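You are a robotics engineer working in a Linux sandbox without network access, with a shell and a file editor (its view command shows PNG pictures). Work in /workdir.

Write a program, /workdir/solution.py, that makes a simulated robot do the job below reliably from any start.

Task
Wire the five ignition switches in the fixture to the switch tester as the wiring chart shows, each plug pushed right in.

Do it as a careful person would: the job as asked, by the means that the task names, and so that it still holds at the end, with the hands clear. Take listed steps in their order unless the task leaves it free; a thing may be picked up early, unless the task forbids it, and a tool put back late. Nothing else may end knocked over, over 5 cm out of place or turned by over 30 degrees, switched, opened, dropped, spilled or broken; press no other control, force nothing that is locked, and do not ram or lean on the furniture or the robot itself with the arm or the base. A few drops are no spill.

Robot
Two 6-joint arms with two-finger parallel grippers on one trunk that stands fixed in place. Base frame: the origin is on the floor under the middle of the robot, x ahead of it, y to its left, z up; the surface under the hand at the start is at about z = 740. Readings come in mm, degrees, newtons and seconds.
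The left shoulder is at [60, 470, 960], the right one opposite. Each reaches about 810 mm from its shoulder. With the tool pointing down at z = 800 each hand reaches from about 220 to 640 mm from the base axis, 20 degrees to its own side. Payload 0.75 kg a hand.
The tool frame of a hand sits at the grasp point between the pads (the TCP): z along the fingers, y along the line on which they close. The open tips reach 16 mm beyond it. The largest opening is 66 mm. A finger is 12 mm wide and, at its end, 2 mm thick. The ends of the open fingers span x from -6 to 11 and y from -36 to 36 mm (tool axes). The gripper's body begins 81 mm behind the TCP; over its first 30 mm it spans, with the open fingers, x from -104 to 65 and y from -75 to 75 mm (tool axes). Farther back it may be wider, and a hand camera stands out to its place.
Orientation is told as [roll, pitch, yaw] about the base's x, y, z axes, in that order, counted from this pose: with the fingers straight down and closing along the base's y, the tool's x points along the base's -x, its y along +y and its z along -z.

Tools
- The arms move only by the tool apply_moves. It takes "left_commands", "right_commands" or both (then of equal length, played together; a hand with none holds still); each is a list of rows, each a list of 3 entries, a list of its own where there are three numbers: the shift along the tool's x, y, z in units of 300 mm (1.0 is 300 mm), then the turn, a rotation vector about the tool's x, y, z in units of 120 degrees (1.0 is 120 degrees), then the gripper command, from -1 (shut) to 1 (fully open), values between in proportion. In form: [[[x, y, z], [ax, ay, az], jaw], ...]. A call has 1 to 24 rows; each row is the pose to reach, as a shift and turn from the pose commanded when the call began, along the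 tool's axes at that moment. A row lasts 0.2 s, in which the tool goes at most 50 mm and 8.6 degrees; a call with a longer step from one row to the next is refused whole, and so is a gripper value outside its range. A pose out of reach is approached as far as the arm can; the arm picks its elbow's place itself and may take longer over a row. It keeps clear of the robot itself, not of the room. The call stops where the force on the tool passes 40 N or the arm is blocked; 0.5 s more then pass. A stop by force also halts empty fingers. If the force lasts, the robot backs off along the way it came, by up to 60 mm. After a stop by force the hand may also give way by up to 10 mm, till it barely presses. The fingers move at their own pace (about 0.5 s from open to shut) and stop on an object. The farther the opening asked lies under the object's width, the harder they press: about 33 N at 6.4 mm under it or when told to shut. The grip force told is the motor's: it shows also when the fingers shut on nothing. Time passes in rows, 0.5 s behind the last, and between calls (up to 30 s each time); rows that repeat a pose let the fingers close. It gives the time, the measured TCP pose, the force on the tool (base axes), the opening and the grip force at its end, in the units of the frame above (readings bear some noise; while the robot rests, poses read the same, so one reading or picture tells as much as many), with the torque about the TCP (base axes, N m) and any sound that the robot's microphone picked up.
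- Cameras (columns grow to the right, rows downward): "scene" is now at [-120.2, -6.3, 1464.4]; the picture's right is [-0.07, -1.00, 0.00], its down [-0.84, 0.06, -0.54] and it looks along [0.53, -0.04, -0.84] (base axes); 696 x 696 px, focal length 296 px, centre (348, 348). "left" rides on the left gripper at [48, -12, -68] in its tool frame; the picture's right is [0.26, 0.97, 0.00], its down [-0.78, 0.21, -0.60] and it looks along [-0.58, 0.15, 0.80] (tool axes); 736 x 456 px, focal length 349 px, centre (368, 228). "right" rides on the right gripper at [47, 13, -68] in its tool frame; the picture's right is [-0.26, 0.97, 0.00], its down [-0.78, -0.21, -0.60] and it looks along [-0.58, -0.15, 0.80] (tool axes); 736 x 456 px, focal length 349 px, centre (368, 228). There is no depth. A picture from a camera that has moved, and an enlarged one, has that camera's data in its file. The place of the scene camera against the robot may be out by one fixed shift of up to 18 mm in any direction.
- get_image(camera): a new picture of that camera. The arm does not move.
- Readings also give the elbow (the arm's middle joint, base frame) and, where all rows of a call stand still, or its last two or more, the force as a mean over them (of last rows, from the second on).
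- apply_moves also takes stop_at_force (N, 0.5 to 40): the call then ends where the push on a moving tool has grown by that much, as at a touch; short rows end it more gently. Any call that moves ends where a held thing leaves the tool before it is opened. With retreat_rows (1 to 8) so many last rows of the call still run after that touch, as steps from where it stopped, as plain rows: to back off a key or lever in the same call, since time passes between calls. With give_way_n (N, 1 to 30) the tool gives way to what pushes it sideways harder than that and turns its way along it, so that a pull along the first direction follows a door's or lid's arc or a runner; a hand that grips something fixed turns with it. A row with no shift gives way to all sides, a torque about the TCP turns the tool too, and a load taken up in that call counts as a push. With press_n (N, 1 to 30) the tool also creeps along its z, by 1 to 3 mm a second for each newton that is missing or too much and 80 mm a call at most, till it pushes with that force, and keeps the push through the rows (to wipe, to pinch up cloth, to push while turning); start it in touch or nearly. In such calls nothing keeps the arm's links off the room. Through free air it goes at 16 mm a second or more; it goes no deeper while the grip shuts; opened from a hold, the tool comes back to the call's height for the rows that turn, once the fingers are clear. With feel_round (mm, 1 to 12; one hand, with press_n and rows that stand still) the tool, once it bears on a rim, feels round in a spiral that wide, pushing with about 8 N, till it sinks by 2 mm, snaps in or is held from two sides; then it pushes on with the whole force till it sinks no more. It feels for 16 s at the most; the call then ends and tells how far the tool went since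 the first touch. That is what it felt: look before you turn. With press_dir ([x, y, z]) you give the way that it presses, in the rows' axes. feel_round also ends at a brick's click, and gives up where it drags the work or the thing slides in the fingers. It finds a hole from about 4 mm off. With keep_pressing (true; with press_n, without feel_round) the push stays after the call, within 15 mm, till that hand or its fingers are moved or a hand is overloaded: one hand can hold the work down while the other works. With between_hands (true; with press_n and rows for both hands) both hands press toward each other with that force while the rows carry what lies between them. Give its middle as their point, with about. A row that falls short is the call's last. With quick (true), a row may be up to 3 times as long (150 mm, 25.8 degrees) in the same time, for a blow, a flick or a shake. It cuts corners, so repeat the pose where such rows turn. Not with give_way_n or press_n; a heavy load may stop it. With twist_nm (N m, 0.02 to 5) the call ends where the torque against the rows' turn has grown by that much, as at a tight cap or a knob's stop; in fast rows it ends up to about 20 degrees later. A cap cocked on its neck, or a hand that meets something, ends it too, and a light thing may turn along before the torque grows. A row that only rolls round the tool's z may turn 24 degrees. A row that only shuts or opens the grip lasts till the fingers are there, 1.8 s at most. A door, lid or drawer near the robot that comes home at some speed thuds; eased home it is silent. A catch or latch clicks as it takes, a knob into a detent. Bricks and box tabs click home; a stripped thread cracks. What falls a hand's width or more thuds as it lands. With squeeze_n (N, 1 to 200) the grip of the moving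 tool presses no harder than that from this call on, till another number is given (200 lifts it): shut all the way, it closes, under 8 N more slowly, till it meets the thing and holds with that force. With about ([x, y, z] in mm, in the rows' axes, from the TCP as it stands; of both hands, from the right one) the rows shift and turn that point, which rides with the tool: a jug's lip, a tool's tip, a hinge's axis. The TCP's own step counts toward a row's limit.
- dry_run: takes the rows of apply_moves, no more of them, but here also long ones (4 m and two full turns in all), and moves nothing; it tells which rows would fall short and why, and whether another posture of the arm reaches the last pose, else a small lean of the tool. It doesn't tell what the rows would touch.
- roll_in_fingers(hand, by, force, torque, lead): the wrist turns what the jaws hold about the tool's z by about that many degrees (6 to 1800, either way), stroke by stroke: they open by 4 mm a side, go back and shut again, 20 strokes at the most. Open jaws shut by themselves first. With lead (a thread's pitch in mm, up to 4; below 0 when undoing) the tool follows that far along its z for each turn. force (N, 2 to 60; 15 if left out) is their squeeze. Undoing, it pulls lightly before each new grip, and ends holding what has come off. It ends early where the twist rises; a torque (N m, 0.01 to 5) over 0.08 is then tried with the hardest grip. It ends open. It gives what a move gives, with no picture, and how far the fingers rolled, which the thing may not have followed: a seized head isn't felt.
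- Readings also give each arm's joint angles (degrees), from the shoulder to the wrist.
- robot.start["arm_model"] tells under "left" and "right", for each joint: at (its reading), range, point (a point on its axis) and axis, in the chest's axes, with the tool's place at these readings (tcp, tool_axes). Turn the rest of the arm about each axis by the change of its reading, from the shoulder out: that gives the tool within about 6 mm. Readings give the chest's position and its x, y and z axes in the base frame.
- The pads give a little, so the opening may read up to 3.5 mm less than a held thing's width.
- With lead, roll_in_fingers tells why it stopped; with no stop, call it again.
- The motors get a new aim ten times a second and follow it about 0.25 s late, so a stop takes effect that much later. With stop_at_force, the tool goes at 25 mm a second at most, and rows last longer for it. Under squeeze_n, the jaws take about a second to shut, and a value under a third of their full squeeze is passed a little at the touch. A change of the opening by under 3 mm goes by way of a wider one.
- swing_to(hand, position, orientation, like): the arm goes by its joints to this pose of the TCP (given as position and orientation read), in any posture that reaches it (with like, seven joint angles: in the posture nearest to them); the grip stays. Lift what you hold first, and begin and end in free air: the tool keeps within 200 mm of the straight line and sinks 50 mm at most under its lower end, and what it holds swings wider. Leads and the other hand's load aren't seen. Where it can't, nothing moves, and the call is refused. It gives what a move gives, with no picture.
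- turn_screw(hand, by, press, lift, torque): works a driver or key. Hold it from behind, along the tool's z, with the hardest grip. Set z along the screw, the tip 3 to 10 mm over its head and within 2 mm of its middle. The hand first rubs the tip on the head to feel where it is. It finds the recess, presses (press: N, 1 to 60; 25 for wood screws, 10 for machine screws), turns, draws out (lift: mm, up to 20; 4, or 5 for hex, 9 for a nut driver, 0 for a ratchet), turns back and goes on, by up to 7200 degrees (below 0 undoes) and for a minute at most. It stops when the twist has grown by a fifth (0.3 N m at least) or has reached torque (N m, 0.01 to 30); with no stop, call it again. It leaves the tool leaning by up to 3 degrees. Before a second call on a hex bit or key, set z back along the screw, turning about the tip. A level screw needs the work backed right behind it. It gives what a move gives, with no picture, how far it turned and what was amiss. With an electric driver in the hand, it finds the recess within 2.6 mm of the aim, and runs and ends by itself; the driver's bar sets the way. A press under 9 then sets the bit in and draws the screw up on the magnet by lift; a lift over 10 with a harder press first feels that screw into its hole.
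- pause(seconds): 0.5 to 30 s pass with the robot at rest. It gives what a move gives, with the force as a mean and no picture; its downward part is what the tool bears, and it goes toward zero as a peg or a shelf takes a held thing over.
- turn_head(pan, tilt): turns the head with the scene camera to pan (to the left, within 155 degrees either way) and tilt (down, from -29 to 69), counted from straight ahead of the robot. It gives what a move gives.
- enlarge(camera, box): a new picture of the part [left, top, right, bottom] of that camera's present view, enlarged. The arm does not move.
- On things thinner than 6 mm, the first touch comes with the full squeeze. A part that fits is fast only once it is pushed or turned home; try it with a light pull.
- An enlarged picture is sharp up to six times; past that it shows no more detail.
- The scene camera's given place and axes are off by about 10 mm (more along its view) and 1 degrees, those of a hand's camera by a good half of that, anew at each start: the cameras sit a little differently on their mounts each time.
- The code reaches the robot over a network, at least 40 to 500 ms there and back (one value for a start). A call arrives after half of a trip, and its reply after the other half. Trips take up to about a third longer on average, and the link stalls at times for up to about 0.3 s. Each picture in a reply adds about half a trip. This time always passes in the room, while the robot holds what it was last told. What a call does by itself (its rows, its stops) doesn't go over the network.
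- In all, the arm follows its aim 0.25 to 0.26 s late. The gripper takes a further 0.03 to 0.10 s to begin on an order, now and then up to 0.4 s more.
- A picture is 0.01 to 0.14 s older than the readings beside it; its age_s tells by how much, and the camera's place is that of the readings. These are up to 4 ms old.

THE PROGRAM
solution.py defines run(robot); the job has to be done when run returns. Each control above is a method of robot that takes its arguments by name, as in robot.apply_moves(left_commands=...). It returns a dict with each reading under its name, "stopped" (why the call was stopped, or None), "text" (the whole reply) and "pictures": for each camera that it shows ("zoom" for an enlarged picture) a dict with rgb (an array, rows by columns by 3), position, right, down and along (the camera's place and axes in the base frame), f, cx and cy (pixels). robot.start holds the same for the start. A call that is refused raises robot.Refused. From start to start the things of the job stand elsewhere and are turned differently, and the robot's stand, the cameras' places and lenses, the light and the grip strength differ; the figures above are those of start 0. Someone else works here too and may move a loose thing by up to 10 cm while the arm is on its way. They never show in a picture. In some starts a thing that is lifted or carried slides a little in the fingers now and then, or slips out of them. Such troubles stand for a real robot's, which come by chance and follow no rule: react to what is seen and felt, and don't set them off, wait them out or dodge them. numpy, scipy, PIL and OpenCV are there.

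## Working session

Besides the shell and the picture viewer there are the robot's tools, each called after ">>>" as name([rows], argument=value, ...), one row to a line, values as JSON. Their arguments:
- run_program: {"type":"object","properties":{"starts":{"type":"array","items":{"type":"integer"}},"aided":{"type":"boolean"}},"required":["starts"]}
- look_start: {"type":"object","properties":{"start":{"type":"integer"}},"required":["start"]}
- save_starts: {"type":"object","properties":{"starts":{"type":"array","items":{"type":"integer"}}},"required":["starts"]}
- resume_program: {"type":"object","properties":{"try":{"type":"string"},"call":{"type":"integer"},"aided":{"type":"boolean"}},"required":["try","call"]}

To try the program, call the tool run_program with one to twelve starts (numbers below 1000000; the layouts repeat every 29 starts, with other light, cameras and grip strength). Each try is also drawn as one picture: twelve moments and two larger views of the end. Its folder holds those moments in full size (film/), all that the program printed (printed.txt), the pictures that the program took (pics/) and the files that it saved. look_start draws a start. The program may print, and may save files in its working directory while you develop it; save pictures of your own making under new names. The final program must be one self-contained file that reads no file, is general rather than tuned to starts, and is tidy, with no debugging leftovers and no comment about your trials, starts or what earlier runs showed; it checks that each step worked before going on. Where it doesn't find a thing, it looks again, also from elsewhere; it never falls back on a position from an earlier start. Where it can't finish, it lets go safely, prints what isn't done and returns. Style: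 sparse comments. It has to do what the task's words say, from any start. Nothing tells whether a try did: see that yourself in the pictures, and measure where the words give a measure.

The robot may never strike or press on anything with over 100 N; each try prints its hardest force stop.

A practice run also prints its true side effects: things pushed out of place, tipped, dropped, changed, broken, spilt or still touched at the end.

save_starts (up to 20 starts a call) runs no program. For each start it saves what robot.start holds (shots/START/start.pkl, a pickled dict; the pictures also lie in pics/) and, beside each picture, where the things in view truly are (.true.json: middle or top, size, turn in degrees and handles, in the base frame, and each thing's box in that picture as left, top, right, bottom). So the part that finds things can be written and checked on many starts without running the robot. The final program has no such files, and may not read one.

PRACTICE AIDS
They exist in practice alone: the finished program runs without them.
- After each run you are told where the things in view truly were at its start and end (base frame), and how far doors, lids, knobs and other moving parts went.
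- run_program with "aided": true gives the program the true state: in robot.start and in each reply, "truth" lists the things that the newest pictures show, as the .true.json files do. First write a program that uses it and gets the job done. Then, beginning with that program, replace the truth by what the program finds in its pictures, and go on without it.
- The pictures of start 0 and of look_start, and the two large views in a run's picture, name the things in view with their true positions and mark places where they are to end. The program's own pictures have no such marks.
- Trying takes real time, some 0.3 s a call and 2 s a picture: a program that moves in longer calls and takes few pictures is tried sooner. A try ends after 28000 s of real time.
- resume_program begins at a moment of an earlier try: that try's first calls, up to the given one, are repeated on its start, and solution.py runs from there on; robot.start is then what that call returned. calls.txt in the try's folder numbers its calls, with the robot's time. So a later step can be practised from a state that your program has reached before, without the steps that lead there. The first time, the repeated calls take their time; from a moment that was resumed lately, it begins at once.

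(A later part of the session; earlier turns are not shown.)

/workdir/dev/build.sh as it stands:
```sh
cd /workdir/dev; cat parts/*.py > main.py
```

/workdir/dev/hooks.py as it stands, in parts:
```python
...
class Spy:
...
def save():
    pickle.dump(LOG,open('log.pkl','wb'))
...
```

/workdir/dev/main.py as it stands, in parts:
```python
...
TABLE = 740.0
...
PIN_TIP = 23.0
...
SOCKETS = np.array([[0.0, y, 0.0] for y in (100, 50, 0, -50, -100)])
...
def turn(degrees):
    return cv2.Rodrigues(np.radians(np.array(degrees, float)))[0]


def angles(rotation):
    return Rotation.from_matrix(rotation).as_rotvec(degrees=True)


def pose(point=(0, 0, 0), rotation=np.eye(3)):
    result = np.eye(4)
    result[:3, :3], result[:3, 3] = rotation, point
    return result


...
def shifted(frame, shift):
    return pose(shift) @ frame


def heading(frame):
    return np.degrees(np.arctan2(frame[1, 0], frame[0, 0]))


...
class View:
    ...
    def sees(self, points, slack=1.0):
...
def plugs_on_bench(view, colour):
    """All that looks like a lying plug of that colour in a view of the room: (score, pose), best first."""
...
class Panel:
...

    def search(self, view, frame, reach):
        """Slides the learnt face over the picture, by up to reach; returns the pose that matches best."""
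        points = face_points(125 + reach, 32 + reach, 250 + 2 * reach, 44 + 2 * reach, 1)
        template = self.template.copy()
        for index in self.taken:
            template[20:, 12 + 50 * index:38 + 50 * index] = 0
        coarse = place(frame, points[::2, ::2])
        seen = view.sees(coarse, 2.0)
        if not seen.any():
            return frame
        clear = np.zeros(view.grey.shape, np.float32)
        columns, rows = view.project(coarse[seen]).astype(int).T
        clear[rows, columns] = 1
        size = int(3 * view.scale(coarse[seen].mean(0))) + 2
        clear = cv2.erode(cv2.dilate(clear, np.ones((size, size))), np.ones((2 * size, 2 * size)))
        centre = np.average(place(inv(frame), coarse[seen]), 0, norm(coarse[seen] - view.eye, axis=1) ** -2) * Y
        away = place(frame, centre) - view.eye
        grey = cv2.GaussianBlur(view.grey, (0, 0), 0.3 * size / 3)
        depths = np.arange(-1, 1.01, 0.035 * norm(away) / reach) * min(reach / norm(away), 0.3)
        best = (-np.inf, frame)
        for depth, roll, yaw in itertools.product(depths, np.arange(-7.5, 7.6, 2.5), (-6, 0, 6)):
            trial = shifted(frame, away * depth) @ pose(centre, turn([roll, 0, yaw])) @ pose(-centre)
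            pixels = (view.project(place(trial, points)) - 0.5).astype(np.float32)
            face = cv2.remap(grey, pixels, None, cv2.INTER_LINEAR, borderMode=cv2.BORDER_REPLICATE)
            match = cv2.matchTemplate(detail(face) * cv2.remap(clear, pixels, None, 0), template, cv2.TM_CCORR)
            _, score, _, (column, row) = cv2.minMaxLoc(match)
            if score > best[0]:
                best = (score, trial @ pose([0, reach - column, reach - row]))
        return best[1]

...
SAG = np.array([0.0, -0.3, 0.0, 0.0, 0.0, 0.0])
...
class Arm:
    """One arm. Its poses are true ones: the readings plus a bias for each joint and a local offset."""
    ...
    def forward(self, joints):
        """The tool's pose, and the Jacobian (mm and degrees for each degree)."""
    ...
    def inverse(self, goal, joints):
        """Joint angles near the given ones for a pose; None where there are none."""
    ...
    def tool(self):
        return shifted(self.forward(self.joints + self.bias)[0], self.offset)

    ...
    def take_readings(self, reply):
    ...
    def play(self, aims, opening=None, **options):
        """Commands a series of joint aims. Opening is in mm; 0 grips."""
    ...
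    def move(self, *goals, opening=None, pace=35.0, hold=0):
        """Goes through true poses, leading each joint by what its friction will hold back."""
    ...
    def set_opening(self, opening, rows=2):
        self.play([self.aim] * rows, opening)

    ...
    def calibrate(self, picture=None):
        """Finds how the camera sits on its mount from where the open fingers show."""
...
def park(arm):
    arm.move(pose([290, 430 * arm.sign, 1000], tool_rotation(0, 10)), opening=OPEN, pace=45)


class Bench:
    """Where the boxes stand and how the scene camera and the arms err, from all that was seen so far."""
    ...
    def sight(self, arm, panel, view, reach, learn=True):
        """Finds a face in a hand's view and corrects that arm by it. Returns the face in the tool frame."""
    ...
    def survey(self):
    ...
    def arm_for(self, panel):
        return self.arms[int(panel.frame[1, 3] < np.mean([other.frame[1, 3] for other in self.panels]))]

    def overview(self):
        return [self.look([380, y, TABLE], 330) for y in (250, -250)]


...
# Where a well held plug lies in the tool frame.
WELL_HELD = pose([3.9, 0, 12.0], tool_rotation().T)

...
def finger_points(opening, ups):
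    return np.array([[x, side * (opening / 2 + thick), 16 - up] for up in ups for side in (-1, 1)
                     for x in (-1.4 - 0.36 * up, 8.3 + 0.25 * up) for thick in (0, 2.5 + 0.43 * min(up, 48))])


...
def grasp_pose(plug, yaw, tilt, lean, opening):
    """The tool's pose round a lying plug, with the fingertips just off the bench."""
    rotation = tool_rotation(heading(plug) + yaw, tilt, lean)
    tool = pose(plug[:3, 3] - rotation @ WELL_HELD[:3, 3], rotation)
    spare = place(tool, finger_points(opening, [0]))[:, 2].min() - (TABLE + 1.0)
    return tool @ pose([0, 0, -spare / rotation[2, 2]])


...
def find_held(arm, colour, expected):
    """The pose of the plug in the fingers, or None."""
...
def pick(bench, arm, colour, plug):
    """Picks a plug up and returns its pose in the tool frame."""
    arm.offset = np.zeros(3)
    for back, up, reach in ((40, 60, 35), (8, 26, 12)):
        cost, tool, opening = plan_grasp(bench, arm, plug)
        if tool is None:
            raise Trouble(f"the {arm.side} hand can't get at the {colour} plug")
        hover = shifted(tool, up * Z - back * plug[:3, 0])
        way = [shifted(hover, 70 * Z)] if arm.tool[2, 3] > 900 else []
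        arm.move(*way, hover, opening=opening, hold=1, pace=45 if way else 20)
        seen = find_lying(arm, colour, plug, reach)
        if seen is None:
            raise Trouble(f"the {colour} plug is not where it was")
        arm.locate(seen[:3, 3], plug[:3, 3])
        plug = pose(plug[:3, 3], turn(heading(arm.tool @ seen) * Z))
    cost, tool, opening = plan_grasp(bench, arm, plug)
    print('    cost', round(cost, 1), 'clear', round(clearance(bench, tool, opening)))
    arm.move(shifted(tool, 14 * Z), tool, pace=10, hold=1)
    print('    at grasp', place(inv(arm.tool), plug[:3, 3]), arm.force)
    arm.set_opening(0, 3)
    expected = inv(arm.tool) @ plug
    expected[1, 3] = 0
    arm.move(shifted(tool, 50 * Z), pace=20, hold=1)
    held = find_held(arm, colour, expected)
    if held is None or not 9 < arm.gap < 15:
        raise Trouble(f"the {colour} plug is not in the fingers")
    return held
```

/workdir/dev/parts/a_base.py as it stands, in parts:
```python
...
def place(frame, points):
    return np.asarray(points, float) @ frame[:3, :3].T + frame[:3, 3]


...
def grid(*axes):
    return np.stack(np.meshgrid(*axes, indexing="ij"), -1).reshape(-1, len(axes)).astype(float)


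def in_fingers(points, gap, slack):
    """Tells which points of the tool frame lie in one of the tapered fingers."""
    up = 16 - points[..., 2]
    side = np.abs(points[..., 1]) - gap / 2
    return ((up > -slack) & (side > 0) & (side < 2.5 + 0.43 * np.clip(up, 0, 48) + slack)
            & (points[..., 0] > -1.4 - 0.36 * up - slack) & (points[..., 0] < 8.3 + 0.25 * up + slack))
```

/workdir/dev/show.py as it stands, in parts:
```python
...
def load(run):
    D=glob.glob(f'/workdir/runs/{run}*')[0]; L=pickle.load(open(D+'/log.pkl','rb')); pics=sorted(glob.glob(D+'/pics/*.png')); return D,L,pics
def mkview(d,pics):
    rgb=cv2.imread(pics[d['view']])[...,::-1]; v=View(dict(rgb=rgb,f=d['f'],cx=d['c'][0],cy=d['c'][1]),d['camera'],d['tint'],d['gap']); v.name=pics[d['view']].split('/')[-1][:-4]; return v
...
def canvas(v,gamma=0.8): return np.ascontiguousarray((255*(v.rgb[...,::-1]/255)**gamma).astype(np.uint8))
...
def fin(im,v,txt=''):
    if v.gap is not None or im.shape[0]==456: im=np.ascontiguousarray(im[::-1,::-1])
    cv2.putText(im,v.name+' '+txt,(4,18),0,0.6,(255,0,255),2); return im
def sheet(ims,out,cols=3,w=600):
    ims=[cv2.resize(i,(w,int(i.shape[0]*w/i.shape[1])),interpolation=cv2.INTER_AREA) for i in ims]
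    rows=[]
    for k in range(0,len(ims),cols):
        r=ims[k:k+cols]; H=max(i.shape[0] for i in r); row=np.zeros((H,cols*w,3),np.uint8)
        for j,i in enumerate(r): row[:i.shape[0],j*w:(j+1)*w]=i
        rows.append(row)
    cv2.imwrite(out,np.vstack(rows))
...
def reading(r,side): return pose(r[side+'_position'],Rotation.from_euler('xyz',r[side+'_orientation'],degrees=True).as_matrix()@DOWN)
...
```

View /workdir/view/a.png

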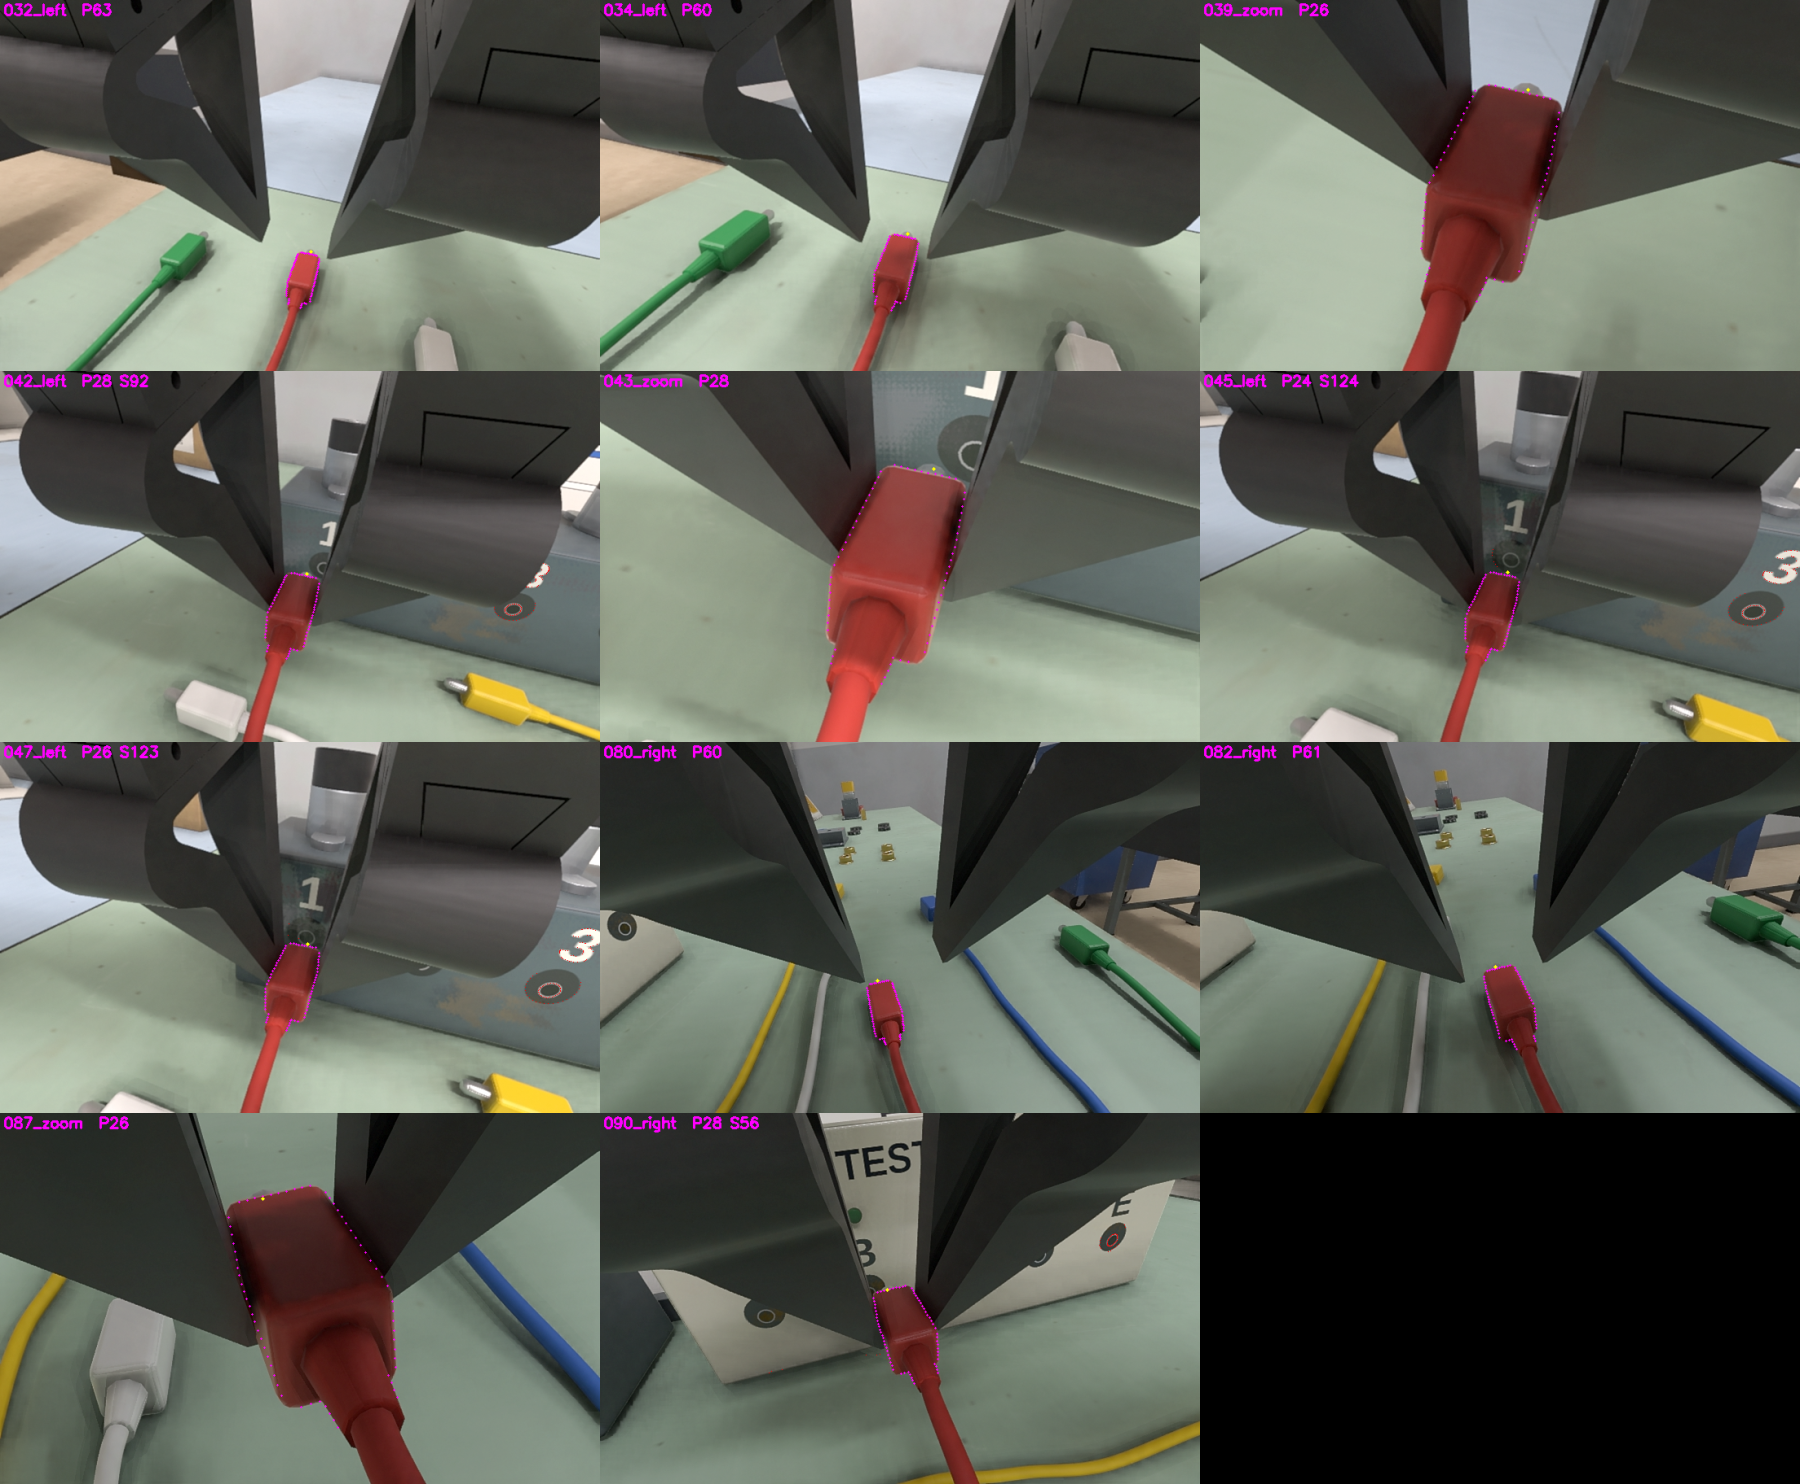

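```bash
cd /workdir/dev && python - <<'E'
import cv2,numpy as np
P='/workdir/runs/009_start0/pics/'
ims=[]
for n in ('047_left','053_left','058_left','069_left'):
    im=cv2.imread(P+n+'.png')[::-1,::-1][130:400,230:500]; ims.append(cv2.resize(im,(480,480),interpolation=cv2.INTER_CUBIC))
a=np.hstack(ims[:3]); b=np.hstack([ims[3],cv2.resize(cv2.imread(P+'059_zoom.png'),(480,480)),cv2.resize(cv2.imread(P+'075_zoom.png'),(480,480))])
cv2.imwrite('/workdir/view/a.png',np.vstack([a,b]))
E
```

```text
(no output)
```

View /workdir/view/a.png

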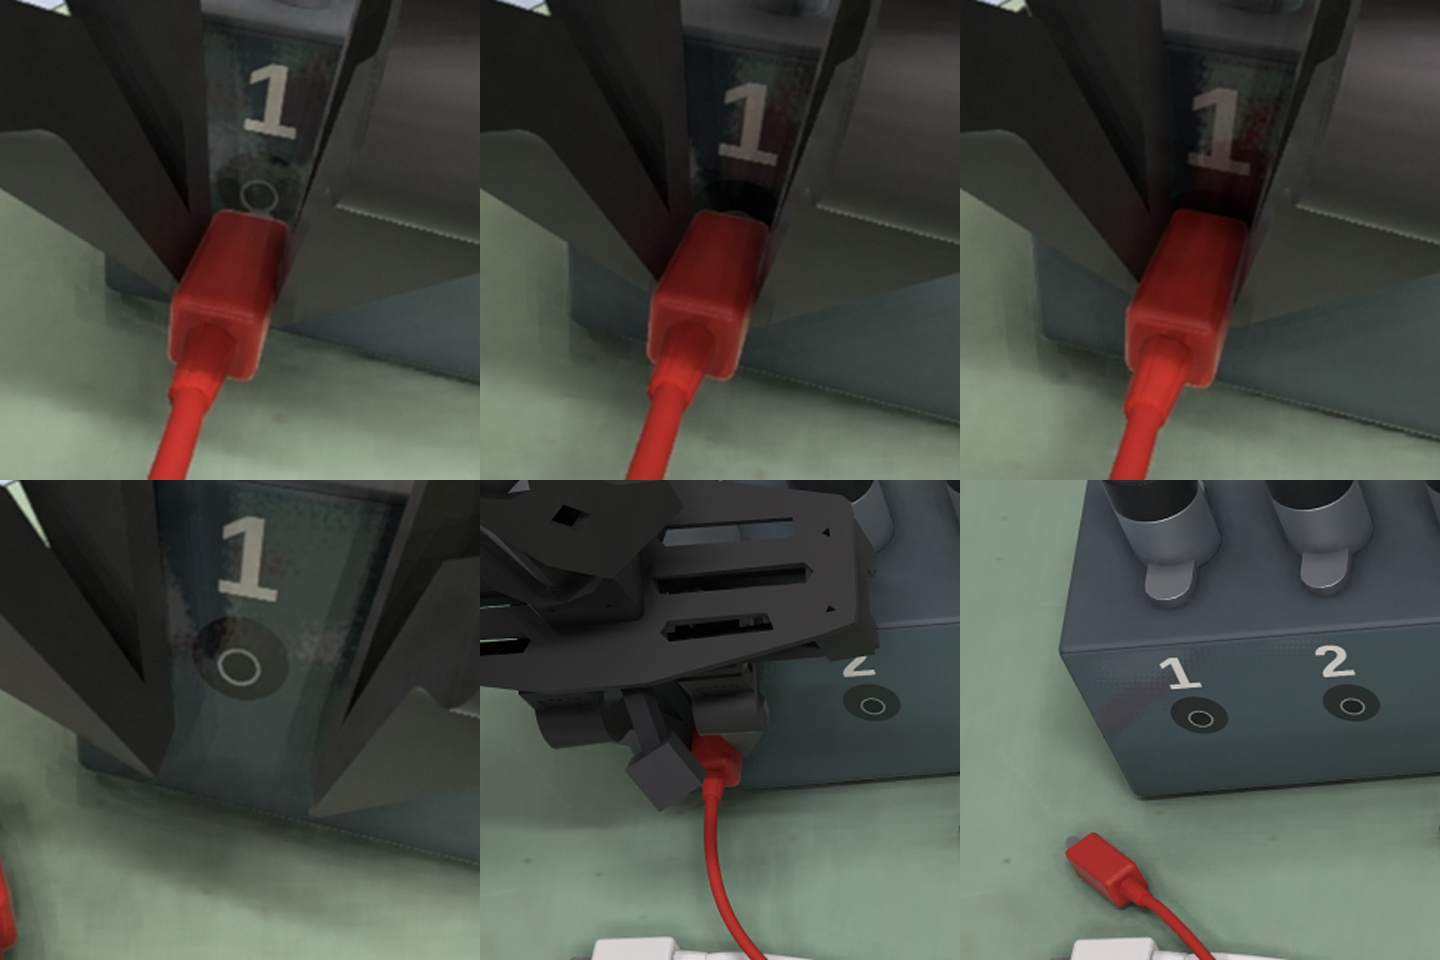

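```bash
cd /workdir/dev
cat > t5.py <<'E'
from show import *
np.set_printoptions(precision=2,suppress=True,linewidth=220)
D,L,pics=load(sys.argv[1]); prev={}; rows=[]
for name,a,k,r,t in L:
    if name=='call' and 'time' in r: last=r; n=t
    if name=='play':
        s=a[0]; W=np.r_[r['force'],np.array(last[s+'_moment'])]
        J=r['J'].copy(); J[:3]*=57.3/1000; tau=-J.T@W
        if s in prev and np.abs(r['joints']-prev[s]['joints']).max()<8: print(n,s[0],'dq',r['joints']-prev[s]['joints'],'res',r['aim']-r['joints'],'tau',tau)
        rows.append(np.r_[r['aim']-r['joints'],tau]); prev[s]=r
rows=np.array(rows)
for j in range(6): p=np.polyfit(rows[:,j],rows[:,6+j],1); print(j,p,np.std(np.polyval(p,rows[:,j])-rows[:,6+j]))
E
python t5.py 009_start0
```

```text
27 l dq [-3.36  1.95  5.15 -2.71 -7.81  0.48] res [-0.61 -0.08  1.09 -0.71 -0.84  0.5 ] tau [-0.4   1.03  0.74  0.02 -0.01  0.06]
29 l dq [-1.26  2.11  1.79 -2.17 -4.64  1.95] res [-0.21  1.16 -0.5  -0.1  -0.13  0.28] tau [-0.2   3.02 -1.1  -0.19 -1.97  0.05]
30 l dq [ 0.14  0.06  0.04  0.4   0.54 -0.07] res [-0.35  0.42 -0.34 -0.6  -0.74  0.35] tau [-0.5   3.36 -2.18 -0.4  -2.64  0.12]
31 l dq [-0.05 -6.53 -0.1   2.08  6.37 -3.84] res [-0.25 -1.42 -0.38 -0.1   0.04 -0.24] tau [ 0.05 -1.62 -0.91 -0.25  0.27 -0.04]
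36 l dq [-1.29  6.45 -7.39  3.59  1.84 -4.18] res [-0.46  0.38 -0.26 -0.25 -0.11 -0.27] tau [ 0.03 -0.15 -2.09 -0.18 -0.96 -0.04]
38 l dq [-0.19 -0.05 -0.19 -0.2  -0.49 -0.4 ] res [-0.24 -0.52  0.19 -0.5  -0.03  0.52] tau [-0.08 -0.94 -0.4  -0.04 -0.08 -0.02]
40 l dq [-0.61  0.54 -1.16  0.48  0.98 -0.83] res [-0.12  0.5  -0.14  0.41 -0.16 -0.42] tau [ 0.17  0.13 -1.85 -0.1  -0.92  0.01]
41 l dq [ 0.02  0.57 -0.86  0.21  0.29 -0.13] res [-0.49  0.49 -0.38  0.93 -0.09 -1.38] tau [ 0.29  0.07 -2.18 -0.13 -1.07 -0.03]
42 l dq [-0.31  0.62 -1.02  0.89  0.31 -1.26] res [-0.53  0.44 -0.46  0.76 -0.01 -1.19] tau [-0.05  0.17 -2.01 -0.22 -0.94 -0.05]
43 l dq [-0.2   0.5  -1.01  1.04  0.96 -1.22] res [-0.66  0.51 -0.57  0.42 -0.58 -1.01] tau [-0.01  0.18 -3.53 -0.3  -1.79 -0.04]
45 l dq [-0.14  0.32 -0.66  0.66  0.59 -0.88] res [-0.85  0.77 -1.04  0.44 -0.76 -1.15] tau [-0.71  1.43 -4.6  -0.47 -2.48 -0.05]
46 l dq [-0.38  0.7  -1.18  0.98  0.47 -1.32] res [-0.86  0.78 -1.24  0.24 -0.73 -1.01] tau [-0.74  1.12 -5.2  -0.55 -2.75 -0.09]
47 l dq [-0.02  0.6  -1.2   1.16  1.52 -1.24] res [-1.21  0.9  -1.43 -0.15 -1.72 -0.92] tau [-1.53  2.08 -7.09 -0.82 -3.92 -0.07]
50 l dq [ 0.19 -0.05  0.05 -0.67  0.15  1.14] res [-0.19 -0.25 -0.05  0.67 -0.15 -1.14] tau [-0.67  0.04  0.87 -0.07  0.59  0.03]
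51 l dq [ 0.42 -1.45  3.65 -3.67 -4.01  4.25] res [ 0.17 -1.42  1.07  0.48 -0.21 -0.79] tau [-0.12 -1.87  1.81  0.16  1.27  0.07]
52 l dq [ 0.47 -1.04  1.48 -1.03 -0.14  1.54] res [ 0.12 -1.05  0.9   0.62 -0.5  -1.03] tau [ 0.2  -0.96  1.79  0.16  0.94  0.01]
53 l dq [ 0.45 -0.86  1.78 -1.53 -0.73  1.98] res [ 0.1  -0.86  0.42  1.25 -0.2  -1.67] tau [ 0.1  -0.29  2.46  0.19  1.18 -0.01]
54 l dq [-0.69  2.85 -4.91  5.73  3.06 -7.13] res [-1.68  0.74 -2.1   0.25 -0.57 -1.56] tau [-1.6  -0.77 -7.14 -0.83 -3.25 -0.06]
55 l dq [ 0.2   0.02 -0.04 -0.37  0.34  1.16] res [-0.2  -0.32  0.04  0.37 -0.34 -1.16] tau [ 0.07 -0.62 -0.48 -0.15 -0.08 -0.11]
56 l dq [ 0.07 -0.01 -0.02  0.33  0.03 -0.51] res [-0.27 -0.31  0.07  0.04 -0.37 -0.65] tau [ 0.02 -1.25 -1.15 -0.15 -0.32 -0.05]
58 l dq [ 0.94 -6.53  2.33  2.01  4.05 -1.27] res [ 0.33 -0.93  0.65  0.17 -0.16 -0.5 ] tau [-0.44 -0.79  1.76  0.03  1.23 -0.02]
67 r dq [-2.66 -0.32  5.63 -0.95 -6.4   1.11] res [-0.33 -1.24  0.83 -0.25 -0.5   0.1 ] tau [-0.39 -0.33  2.36  0.17  2.03  0.05]
69 r dq [-0.77  1.96  1.84 -0.44 -3.36  0.8 ] res [-0.25  0.55  0.11 -0.21 -0.83  0.61] tau [-0.16  2.39 -1.15 -0.16 -2.1   0.04]
70 r dq [-0.03 -0.06  0.08 -0.3  -0.49  0.06] res [-0.21  0.54 -0.38  0.1   0.29  0.22] tau [-0.18  3.07  0.17  0.07 -1.33  0.03]
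71 r dq [ 0.02 -5.68  1.3   0.77  4.36 -1.67] res [-0.04 -0.95 -0.64  0.21  1.01 -0.36] tau [-0.65 -0.55  2.01  0.07  1.93 -0.07]
0 [ 0.56 -0.  ] 0.437530955227183
1 [0.96 0.34] 0.9630283108696649
2 [ 2.34 -0.23] 1.7267454461979848
3 [ 0.04 -0.12] 0.23842634995698708
4 [ 1.15 -0.27] 1.3590391205318542
5 [ 0.04 -0.  ] 0.052995562160971045
```

```bash
cd /workdir/dev && cat > t6.py <<'E'
from show import *
np.set_printoptions(precision=2,suppress=True,linewidth=220)
D,L,pics=load(sys.argv[1]); st=int(sys.argv[1].split('start')[1])
class R: start=pickle.load(open(f'/workdir/shots/{st}/start.pkl','rb'))
for s in ('left',):
    A=Arm(R,s); C=A.reading.copy(); rows=[]; pq=A.joints
    for name,a,k,r,t in L:
        if name=='call' and a=='apply_moves' and s+'_commands' in k:
            row=k[s+'_commands'][-1]; C=C@pose(np.array(row[0])*300,turn(np.array(row[1])*120))
            A.take_readings(r); qc=A.inverse(C,A.joints)
            J=A.forward(A.joints)[1]; J[:3]*=57.3/1000; tau=-J.T@np.r_[A.force,r[s+'_moment']]
            rows.append(np.r_[qc-A.joints,tau]); print(t,'dq',A.joints-pq,'res',qc-A.joints,'tau',tau); pq=A.joints
    rows=np.array(rows)
    for j in range(6): p=np.polyfit(rows[:,j],rows[:,6+j],1); print(j,p,np.std(np.polyval(p,rows[:,j])-rows[:,6+j]).round(2))
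E
python t6.py 009_start0; python - <<'E'
import pickle
L=pickle.load(open('/workdir/runs/009_start0/log.pkl','rb'))
for x in L:
    if x[0]=='call' and x[4]==46: print(x[3]['text'])
E
```

```text
1 dq [-40.19 -47.13  52.49  -1.74 -17.52 -39.3 ] res [-0.52 -0.52  0.4  -0.61  0.25 -0.64] tau [-0.1   0.21  1.94 -0.11  1.05 -0.08]
9 dq [ 40.42  41.11 -15.32 -36.69 -26.82  67.81] res [ 0.18 -0.03  0.53 -0.76 -0.42  0.71] tau [ 0.89 -0.1  -2.14 -0.24 -1.31 -0.03]
11 dq [ -2.63  16.07 -28.94  21.71  23.11  10.64] res [-0.4   0.54 -0.56 -0.04  0.28  0.35] tau [-0.31 -0.56 -2.57 -0.32 -1.6   0.09]
13 dq [  0.13 -22.58  29.96 -10.54 -20.92 -24.71] res [-0.3  -0.62  0.37 -0.11 -0.11 -0.43] tau [-0.49 -0.03  2.02  0.01  1.19 -0.14]
15 dq [-38.16 -34.52  13.9   25.73  24.03 -56.61] res [ 0.11 -0.15  0.73 -0.71 -0.2   0.4 ] tau [-0.14  0.33  2.1  -0.08  1.24 -0.04]
25 dq [ 27.23  57.99 -23.51 -20.55  -3.81 130.98] res [ 0.28  1.03  0.02 -0.2   0.12  0.37] tau [-0.26  1.04  0.86  0.07  0.02  0.06]
27 dq [-3.36  1.95  5.15 -2.71 -7.81  0.48] res [-0.37  0.41  0.85 -0.72 -0.51  0.61] tau [-0.4   1.03  0.74  0.02 -0.01  0.06]
29 dq [-1.26  2.11  1.79 -2.17 -4.64  1.95] res [-0.32  1.12  0.03 -0.69 -0.44  0.66] tau [-0.2   3.02 -1.1  -0.19 -1.97  0.05]
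30 dq [ 0.14  0.06  0.04  0.4   0.54 -0.07] res [-0.47  1.06 -0.01 -1.09 -0.98  0.73] tau [-0.5   3.36 -2.18 -0.4  -2.64  0.12]
31 dq [-0.05 -6.53 -0.1   2.08  6.37 -3.84] res [-0.33 -0.84 -0.01 -0.51 -0.2   0.08] tau [ 0.05 -1.62 -0.91 -0.25  0.27 -0.04]
33 dq [ -4.49  -5.1    5.63  -5.84 -38.95 -83.7 ] res [-0.16  0.46 -0.52 -1.07  0.15  1.02] tau [ 0.5  -0.01 -1.92 -0.07 -1.04  0.01]
36 dq [-1.29  6.45 -7.39  3.59  1.84 -4.18] res [-0.37  0.35 -0.48 -1.08  0.22  0.41] tau [ 0.03 -0.15 -2.09 -0.18 -0.96 -0.04]
38 dq [-0.19 -0.05 -0.19 -0.2  -0.49 -0.4 ] res [-0.32 -0.64  0.02 -1.79 -0.01  1.23] tau [-0.08 -0.94 -0.4  -0.04 -0.08 -0.02]
40 dq [-0.61  0.54 -1.16  0.48  0.98 -0.83] res [-0.2   0.36 -0.23 -1.11  0.01  1.01] tau [ 0.17  0.13 -1.85 -0.1  -0.92  0.01]
41 dq [ 0.02  0.57 -0.86  0.21  0.29 -0.13] res [-0.58  0.35 -0.47 -0.56  0.08  0.03] tau [ 0.29  0.07 -2.18 -0.13 -1.07 -0.03]
42 dq [-0.31  0.62 -1.02  0.89  0.31 -1.26] res [-0.62  0.29 -0.55 -0.71  0.15  0.19] tau [-0.05  0.17 -2.01 -0.22 -0.94 -0.05]
43 dq [-0.2   0.5  -1.01  1.04  0.96 -1.22] res [-0.76  0.36 -0.65 -1.03 -0.43  0.34] tau [-0.01  0.18 -3.53 -0.3  -1.79 -0.04]
45 dq [-0.14  0.32 -0.66  0.66  0.59 -0.88] res [-0.95  0.62 -1.12 -0.98 -0.62  0.17] tau [-0.71  1.43 -4.6  -0.47 -2.48 -0.05]
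46 dq [-0.38  0.7  -1.18  0.98  0.47 -1.32] res [-0.95  0.61 -1.32 -1.14 -0.59  0.27] tau [-0.74  1.12 -5.2  -0.55 -2.75 -0.09]
47 dq [-0.02  0.6  -1.2   1.16  1.52 -1.24] res [-1.31  0.73 -1.52 -1.51 -1.6   0.33] tau [-1.53  2.08 -7.09 -0.82 -3.92 -0.07]
50 dq [ 0.19 -0.05  0.05 -0.67  0.15  1.14] res [-0.29 -0.4  -0.14 -0.63 -0.03  0.05] tau [-0.67  0.04  0.87 -0.07  0.59  0.03]
51 dq [ 0.42 -1.45  3.65 -3.67 -4.01  4.25] res [ 0.08 -1.56  0.98 -1.03 -0.04  0.63] tau [-0.12 -1.87  1.81  0.16  1.27  0.07]
52 dq [ 0.47 -1.04  1.48 -1.03 -0.14  1.54] res [ 0.04 -1.18  0.81 -0.91 -0.33  0.42] tau [ 0.2  -0.96  1.79  0.16  0.94  0.01]
53 dq [ 0.45 -0.86  1.78 -1.53 -0.73  1.98] res [ 0.03 -0.98  0.32 -0.32 -0.01 -0.18] tau [ 0.1  -0.29  2.46  0.19  1.18 -0.01]
54 dq [-0.69  2.85 -4.91  5.73  3.06 -7.13] res [-1.78  0.57 -2.18 -1.14 -0.44 -0.28] tau [-1.6  -0.77 -7.14 -0.83 -3.25 -0.06]
55 dq [ 0.2   0.02 -0.04 -0.37  0.34  1.16] res [-0.29 -0.46 -0.05 -1.   -0.19  0.12] tau [ 0.07 -0.62 -0.48 -0.15 -0.08 -0.11]
56 dq [ 0.07 -0.01 -0.02  0.33  0.03 -0.51] res [-0.37 -0.45 -0.03 -1.33 -0.23  0.63] tau [ 0.02 -1.25 -1.15 -0.15 -0.32 -0.05]
58 dq [ 0.94 -6.53  2.33  2.01  4.05 -1.27] res [ 0.3  -1.05  0.58 -1.09 -0.04  0.7 ] tau [-0.44 -0.79  1.76  0.03  1.23 -0.02]
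60 dq [  3.02 -13.45   4.4    2.65   9.05  -1.08] res [ 0.36 -0.96  0.84 -0.73 -0.1   0.41] tau [-0.36 -0.53  1.55  0.02  1.13 -0.02]
61 dq [-19.4  -40.17  17.97  16.62  28.55 -33.79] res [-0.23 -0.9   0.21 -0.83  1.01 -0.25] tau [-0.22  0.24  1.89 -0.21  1.11 -0.05]
0 [0.7  0.02] 0.38
1 [1.19 0.21] 0.79
2 [ 3.26 -0.62] 1.12
3 [0.22 0.01] 0.23
4 [ 2.09 -0.16] 1.17
5 [ 0.07 -0.04] 0.05
time: 70.4
left_position: [509.0, 281.7, 793.5]
left_orientation: [-0.6, -23.2, -0.2]
left_contact_force: [-19.0, 6.1, 8.9]
left_moment: [-0.03, -0.08, 0.09]
left_finger_gap: 11.9
left_grasp_force: 33.3
left_joint angles: [26.7, 30.2, 0.0, 104.8, -22.6, 25.6, 45.1]
left_elbow: [241.3, 381.0, 1189.0]
right_position: [286.4, -430.7, 1003.4]
right_orientation: [-0.7, -9.5, -0.5]
right_contact_force: [0.9, 0.7, 0.2]
right_moment: [-0.02, 0.0, 0.0]
right_finger_gap: 66.1
right_grasp_force: 0.1
right_joint angles: [12.2, -29.9, 0.0, 129.4, -2.9, 71.5, 13.4]
right_elbow: [-33.3, -492.4, 1250.4]
left joints allow a turn about the tool's z of: [220.0, -130.0]
chest position: [-0.5, -0.2, 960.1]
chest axes: [[1.0, 0.0, 0.0004], [0.0, 1.0, 0.0], [-0.0004, 0.0, 1.0]]
head pan, tilt: [-4.2, 57.6]
heard: snap
```

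```bash
cd /workdir/dev && python - <<'E'
p='parts/a_base.py'; s=open(p).read()
a=s.index("def in_fingers")
s=s[:a]+'''def in_fingers(points, gap, slack):
    """Tells which points of the tool frame lie in a finger: its tapered end or its round base."""
    x, up = points[..., 0], 16 - points[..., 2]
    side = np.abs(points[..., 1]) - gap / 2
    end = ((up > -slack) & (side < 2.5 + 0.43 * np.clip(up, 0, 48) + slack)
           & (x > -1.4 - 0.36 * up - slack) & (x < 8.3 + 0.2 * up + slack))
    base = (np.hypot(x - BX, np.minimum(up - BU, 0)) < BR + slack) & (side < BS + slack)
    return (end | base) & (side > 0.1 * np.clip(up, 0, 50))


BX, BU, BR, BS = 18, 62, 9, 38


'''
open(p,'w').write(s)
E
sh build.sh; cat > t7.py <<'E'
from show import *
D,L,pics=load('009_start0'); ims=[]
for i,x in enumerate(sys.argv[1:5]): setattr(M,['BX','BU','BR','BS'][i],float(x))
done=set()
for name,a,k,r,t in L:
    if name in('fit','fit_plug'):
        d=a[1] if name=='fit' else a[0]; v=mkview(d,pics)
        if v.name in ('045_left','032_left','090_right','023_right') and v.name not in done:
            done.add(v.name); im=canvas(v,0.6)
            uv=grid(np.arange(0,456,2),np.arange(0,736,2))[:,::-1]+1
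            P=place(v.camera,np.c_[(uv-v.centre)/v.f,np.ones(len(uv))]*150)
            m=v.sees(P,0.5).reshape(228,368).astype(np.uint8); m=cv2.resize(m,(736,456),interpolation=0)
            cs,_=cv2.findContours(m,cv2.RETR_LIST,cv2.CHAIN_APPROX_NONE); cv2.drawContours(im,cs,-1,(255,0,255),1); ims.append(fin(im,v))
sheet(ims,'/workdir/view/a.png',2,650)
E
python t7.py
```

```text
(no output)
```

View /workdir/view/a.png

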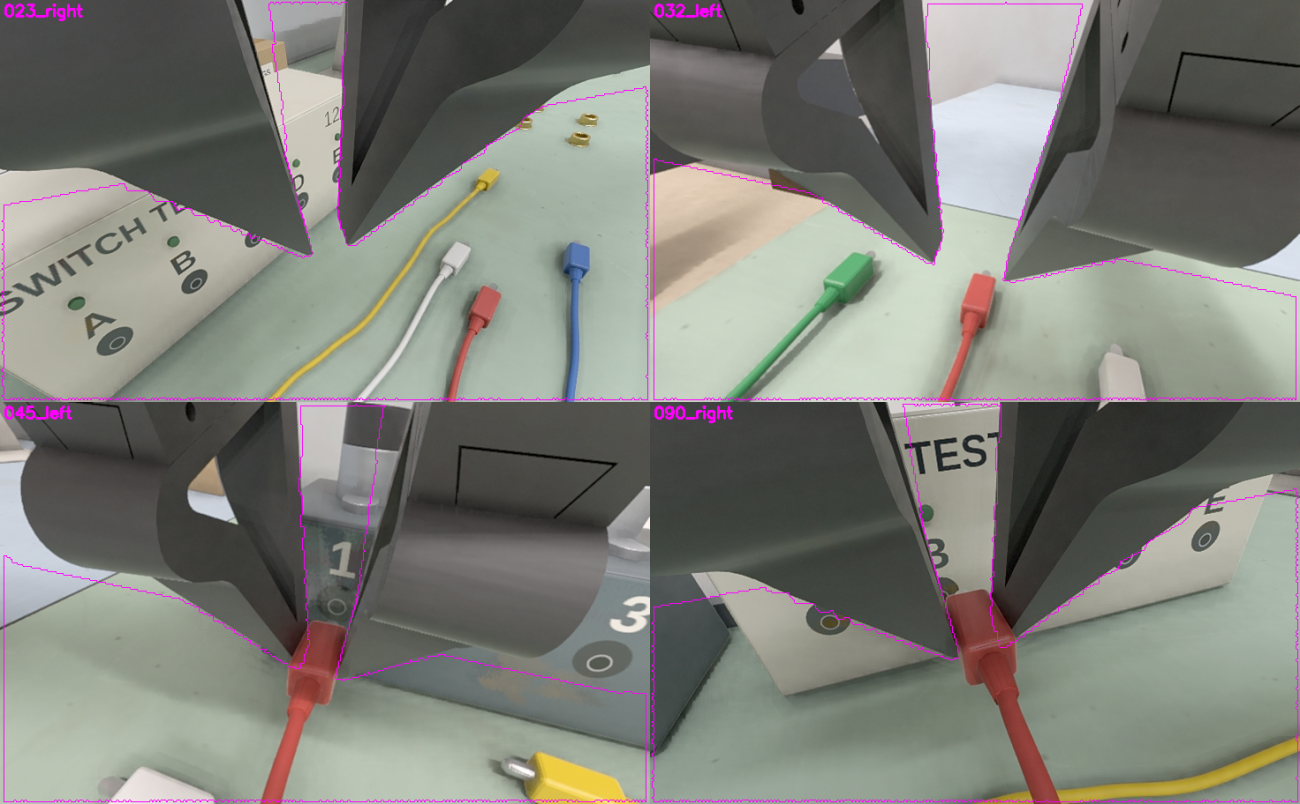

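```bash
cd /workdir/dev && python - <<'E'
p='parts/a_base.py'; s=open(p).read()
s=s.replace("(np.hypot(x - BX, np.minimum(up - BU, 0)) < BR + slack) & (side < BS + slack)","(np.hypot(x - 17, np.minimum(up - 62, 0)) < 8 + slack) & (side < 24 + slack)").replace("BX, BU, BR, BS = 18, 62, 9, 38\n\n\n","")
open(p,'w').write(s)
p='parts/d_panel.py'; s=open(p).read()
s=s.replace("def search(self, view, frame, reach):","def search(self, view, frame, reach):")
s=s.replace("""        depths = np.arange(-1, 1.01, 0.035 * norm(away) / reach) * min(reach / norm(away), 0.3)
""","""        depths, rolls, yaws = (np.arange(-count, count + 1) * step for count, step in (
            (int(min(reach / norm(away), 0.3) / 0.03), 0.03), (reach // 18, 2.5), (reach // 40, 6)))
""")
s=s.replace("itertools.product(depths, np.arange(-7.5, 7.6, 2.5), (-6, 0, 6))","itertools.product(depths, rolls, yaws)")
open(p,'w').write(s)
p='parts/g_grasp.py'; s=open(p).read()
s=s.replace("WELL_HELD = pose([3.9, 0, 12.0]","WELL_HELD = pose([4.5, 0, 13.5]")
s=s.replace("for x in (-1.4 - 0.36 * up, 8.3 + 0.25 * up)","for x in (-3 - 0.36 * up, 10.5 + 0.2 * up)").replace("(TABLE + 1.0)","(TABLE + 0.5)")
s=s.replace("""    arm.set_opening(0, 3)
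    expected = inv(arm.tool) @ plug
""","""    expected = inv(arm.tool) @ plug
    print('    expect pitch',angles(WELL_HELD[:3, :3].T @ expected[:3, :3])); find_held(arm, colour, expected)
    arm.set_opening(0, 3)
    expected = inv(arm.tool) @ plug
    find_held(arm, colour, expected)
""")
open(p,'w').write(s)
E
sh build.sh; cat > ../solution.py <<'E'
import sys; sys.path.insert(0,'/workdir/dev')
import hooks, traceback
from main import *
import main as M
def insert(b,arm,panel,index,colour,held,mode):
    def goal(short,up=0,side=0):
        plug=panel.frame@pose(SOCKETS[index]+[-PIN_TIP-short,side,up])
        return plug@inv(held)
    def state(s): print('    ',s,place(inv(panel.frame)@arm.tool@held,PIN_TIP*X)-SOCKETS[index],angles((inv(panel.frame)@arm.tool@held)[:3,:3]),arm.force,arm.gap)
    def look(reach,learn):
        v=arm.look(); v.held=held; t0=arm.tool; seen=b.sight(arm,panel,v,reach,learn)
        print('    look',seen is not None,place(inv(panel.frame)@t0@held,PIN_TIP*X)-SOCKETS[index],end=''); state('->')
    arm.move(shifted(arm.tool,[-30,0,50]),goal(25,75),hold=1); look(16,True)
    offs=[(0,0),(3,0),(0,3),(-3,0),(0,-3),(0,0)]
    for n,(dy,dz) in enumerate(offs):
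        if n==0: arm.move(goal(22,0),goal(9),pace=20,hold=1)
        held=find_held(arm,colour,held); look(6,False)
        arm.move(goal(4,dz,dy),pace=8,hold=1); state(('pre',dy,dz))
        d=inv(arm.forward(arm.aim)[0])[:3,:3]@panel.frame[:3,0]
        d=held[:3,0]
        t=hooks.T[0]
        try: arm.play([arm.aim]*2,press_n=22,feel_round=4,press_dir=d.tolist())
        except Trouble as e: print(e)
        arm.aim=arm.joints+SAG; arm.slack=np.zeros(6)
        state(('felt',round(hooks.T[0]-t,1)))
        if n<len(offs)-1: arm.move(goal(16),pace=8,hold=1); arm.move(goal(9),pace=8,hold=1)
    arm.look(); arm.set_opening(26,3); arm.look(); panel.taken.add(index)
    arm.move(shifted(arm.tool,[-15,0,35]),hold=1); arm.look()
    arm.move(shifted(arm.tool,[-40,0,70])); park(arm)
    b.look(place(panel.frame,SOCKETS[index]),80)
def job(robot):
    arms=[Arm(robot,s) for s in ('left','right')]
    for a in arms: a.calibrate(robot.start['pictures'][a.side]); park(a)
    b=Bench(robot,arms); b.survey()
    for c in ('red',):
      for k,panel in enumerate(b.panels):
        arm=b.arm_for(panel); vs=b.overview()
        sc,plug=max((x for v in vs for x in M.plugs_on_bench(v,c) if x[1][1,3]*arm.sign>0),key=lambda x:x[0])
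        print(c,arm.side,plug[:3,3],round(heading(plug)))
        held=pick(b,arm,c,plug)
        insert(b,arm,panel,b.chart[c][k],c,held,0)
def run(robot):
    sys.stdout=open('log.txt','w')
    try: job(hooks.Spy(robot))
    except Exception: traceback.print_exc(file=sys.stdout)
    hooks.save(); sys.stdout.close(); sys.stdout=sys.__stdout__
E
```

```text
(no output)
```

>>> run_program(starts=[0])

```text
start 0: the program ran to its end; ended at 291 s after 136 calls; force stops 4, the hardest at 40 N; side effects: none; picture: runs/010_start0/film.png
truly, at the start (base frame, mm): red lead middle [388.0, 70.0, 743.0]; red plug middle [382.0, 342.0, 746.0], turned -105.0 degrees; red plug middle [394.0, -202.0, 746.0], turned -41.0 degrees; yellow lead middle [468.0, -81.0, 743.0]; yellow plug middle [493.0, 190.0, 746.0], turned -77.0 degrees; yellow plug middle [442.0, -351.0, 746.0], turned -170.0 degrees; green lead middle [287.0, 65.0, 743.0]; green plug middle [315.0, 334.0, 746.0], turned -153.0 degrees; green plug middle [278.0, -206.0, 746.0], turned -82.0 degrees; blue lead middle [322.0, -15.0, 743.0]; blue plug middle [271.0, 250.0, 747.0], turned -74.0 degrees; blue plug middle [354.0, -284.0, 746.0], turned -148.0 degrees; white lead middle [436.0, 42.0, 743.0]; white plug middle [446.0, 313.0, 746.0], turned -146.0 degrees; white plug middle [426.0, -230.0, 746.0], turned -51.0 degrees; switch tester middle [588.0, -130.0, 797.0], turned -90.0 degrees
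truly, at the end (base frame, mm): red lead middle [418.0, 95.0, 752.0]; red plug middle [506.0, 320.0, 747.0], turned -139.0 degrees; red plug middle [528.0, -81.0, 781.0], turned 39.0 degrees; yellow lead middle [468.0, -81.0, 743.0]; yellow plug middle [493.0, 190.0, 746.0], turned -77.0 degrees; yellow plug middle [442.0, -351.0, 746.0], turned -170.0 degrees; green lead middle [287.0, 65.0, 743.0]; green plug middle [315.0, 334.0, 746.0], turned -153.0 degrees; green plug middle [278.0, -206.0, 746.0], turned -82.0 degrees; blue lead middle [322.0, -15.0, 743.0]; blue plug middle [271.0, 250.0, 747.0], turned -74.0 degrees; blue plug middle [354.0, -284.0, 746.0], turned -148.0 degrees; white lead middle [436.0, 42.0, 743.0]; white plug middle [446.0, 313.0, 747.0], turned 90.0 degrees; white plug middle [426.0, -230.0, 746.0], turned 85.0 degrees; dial hub middle [383.0, -500.0, 745.0], turned -90.0 degrees
```

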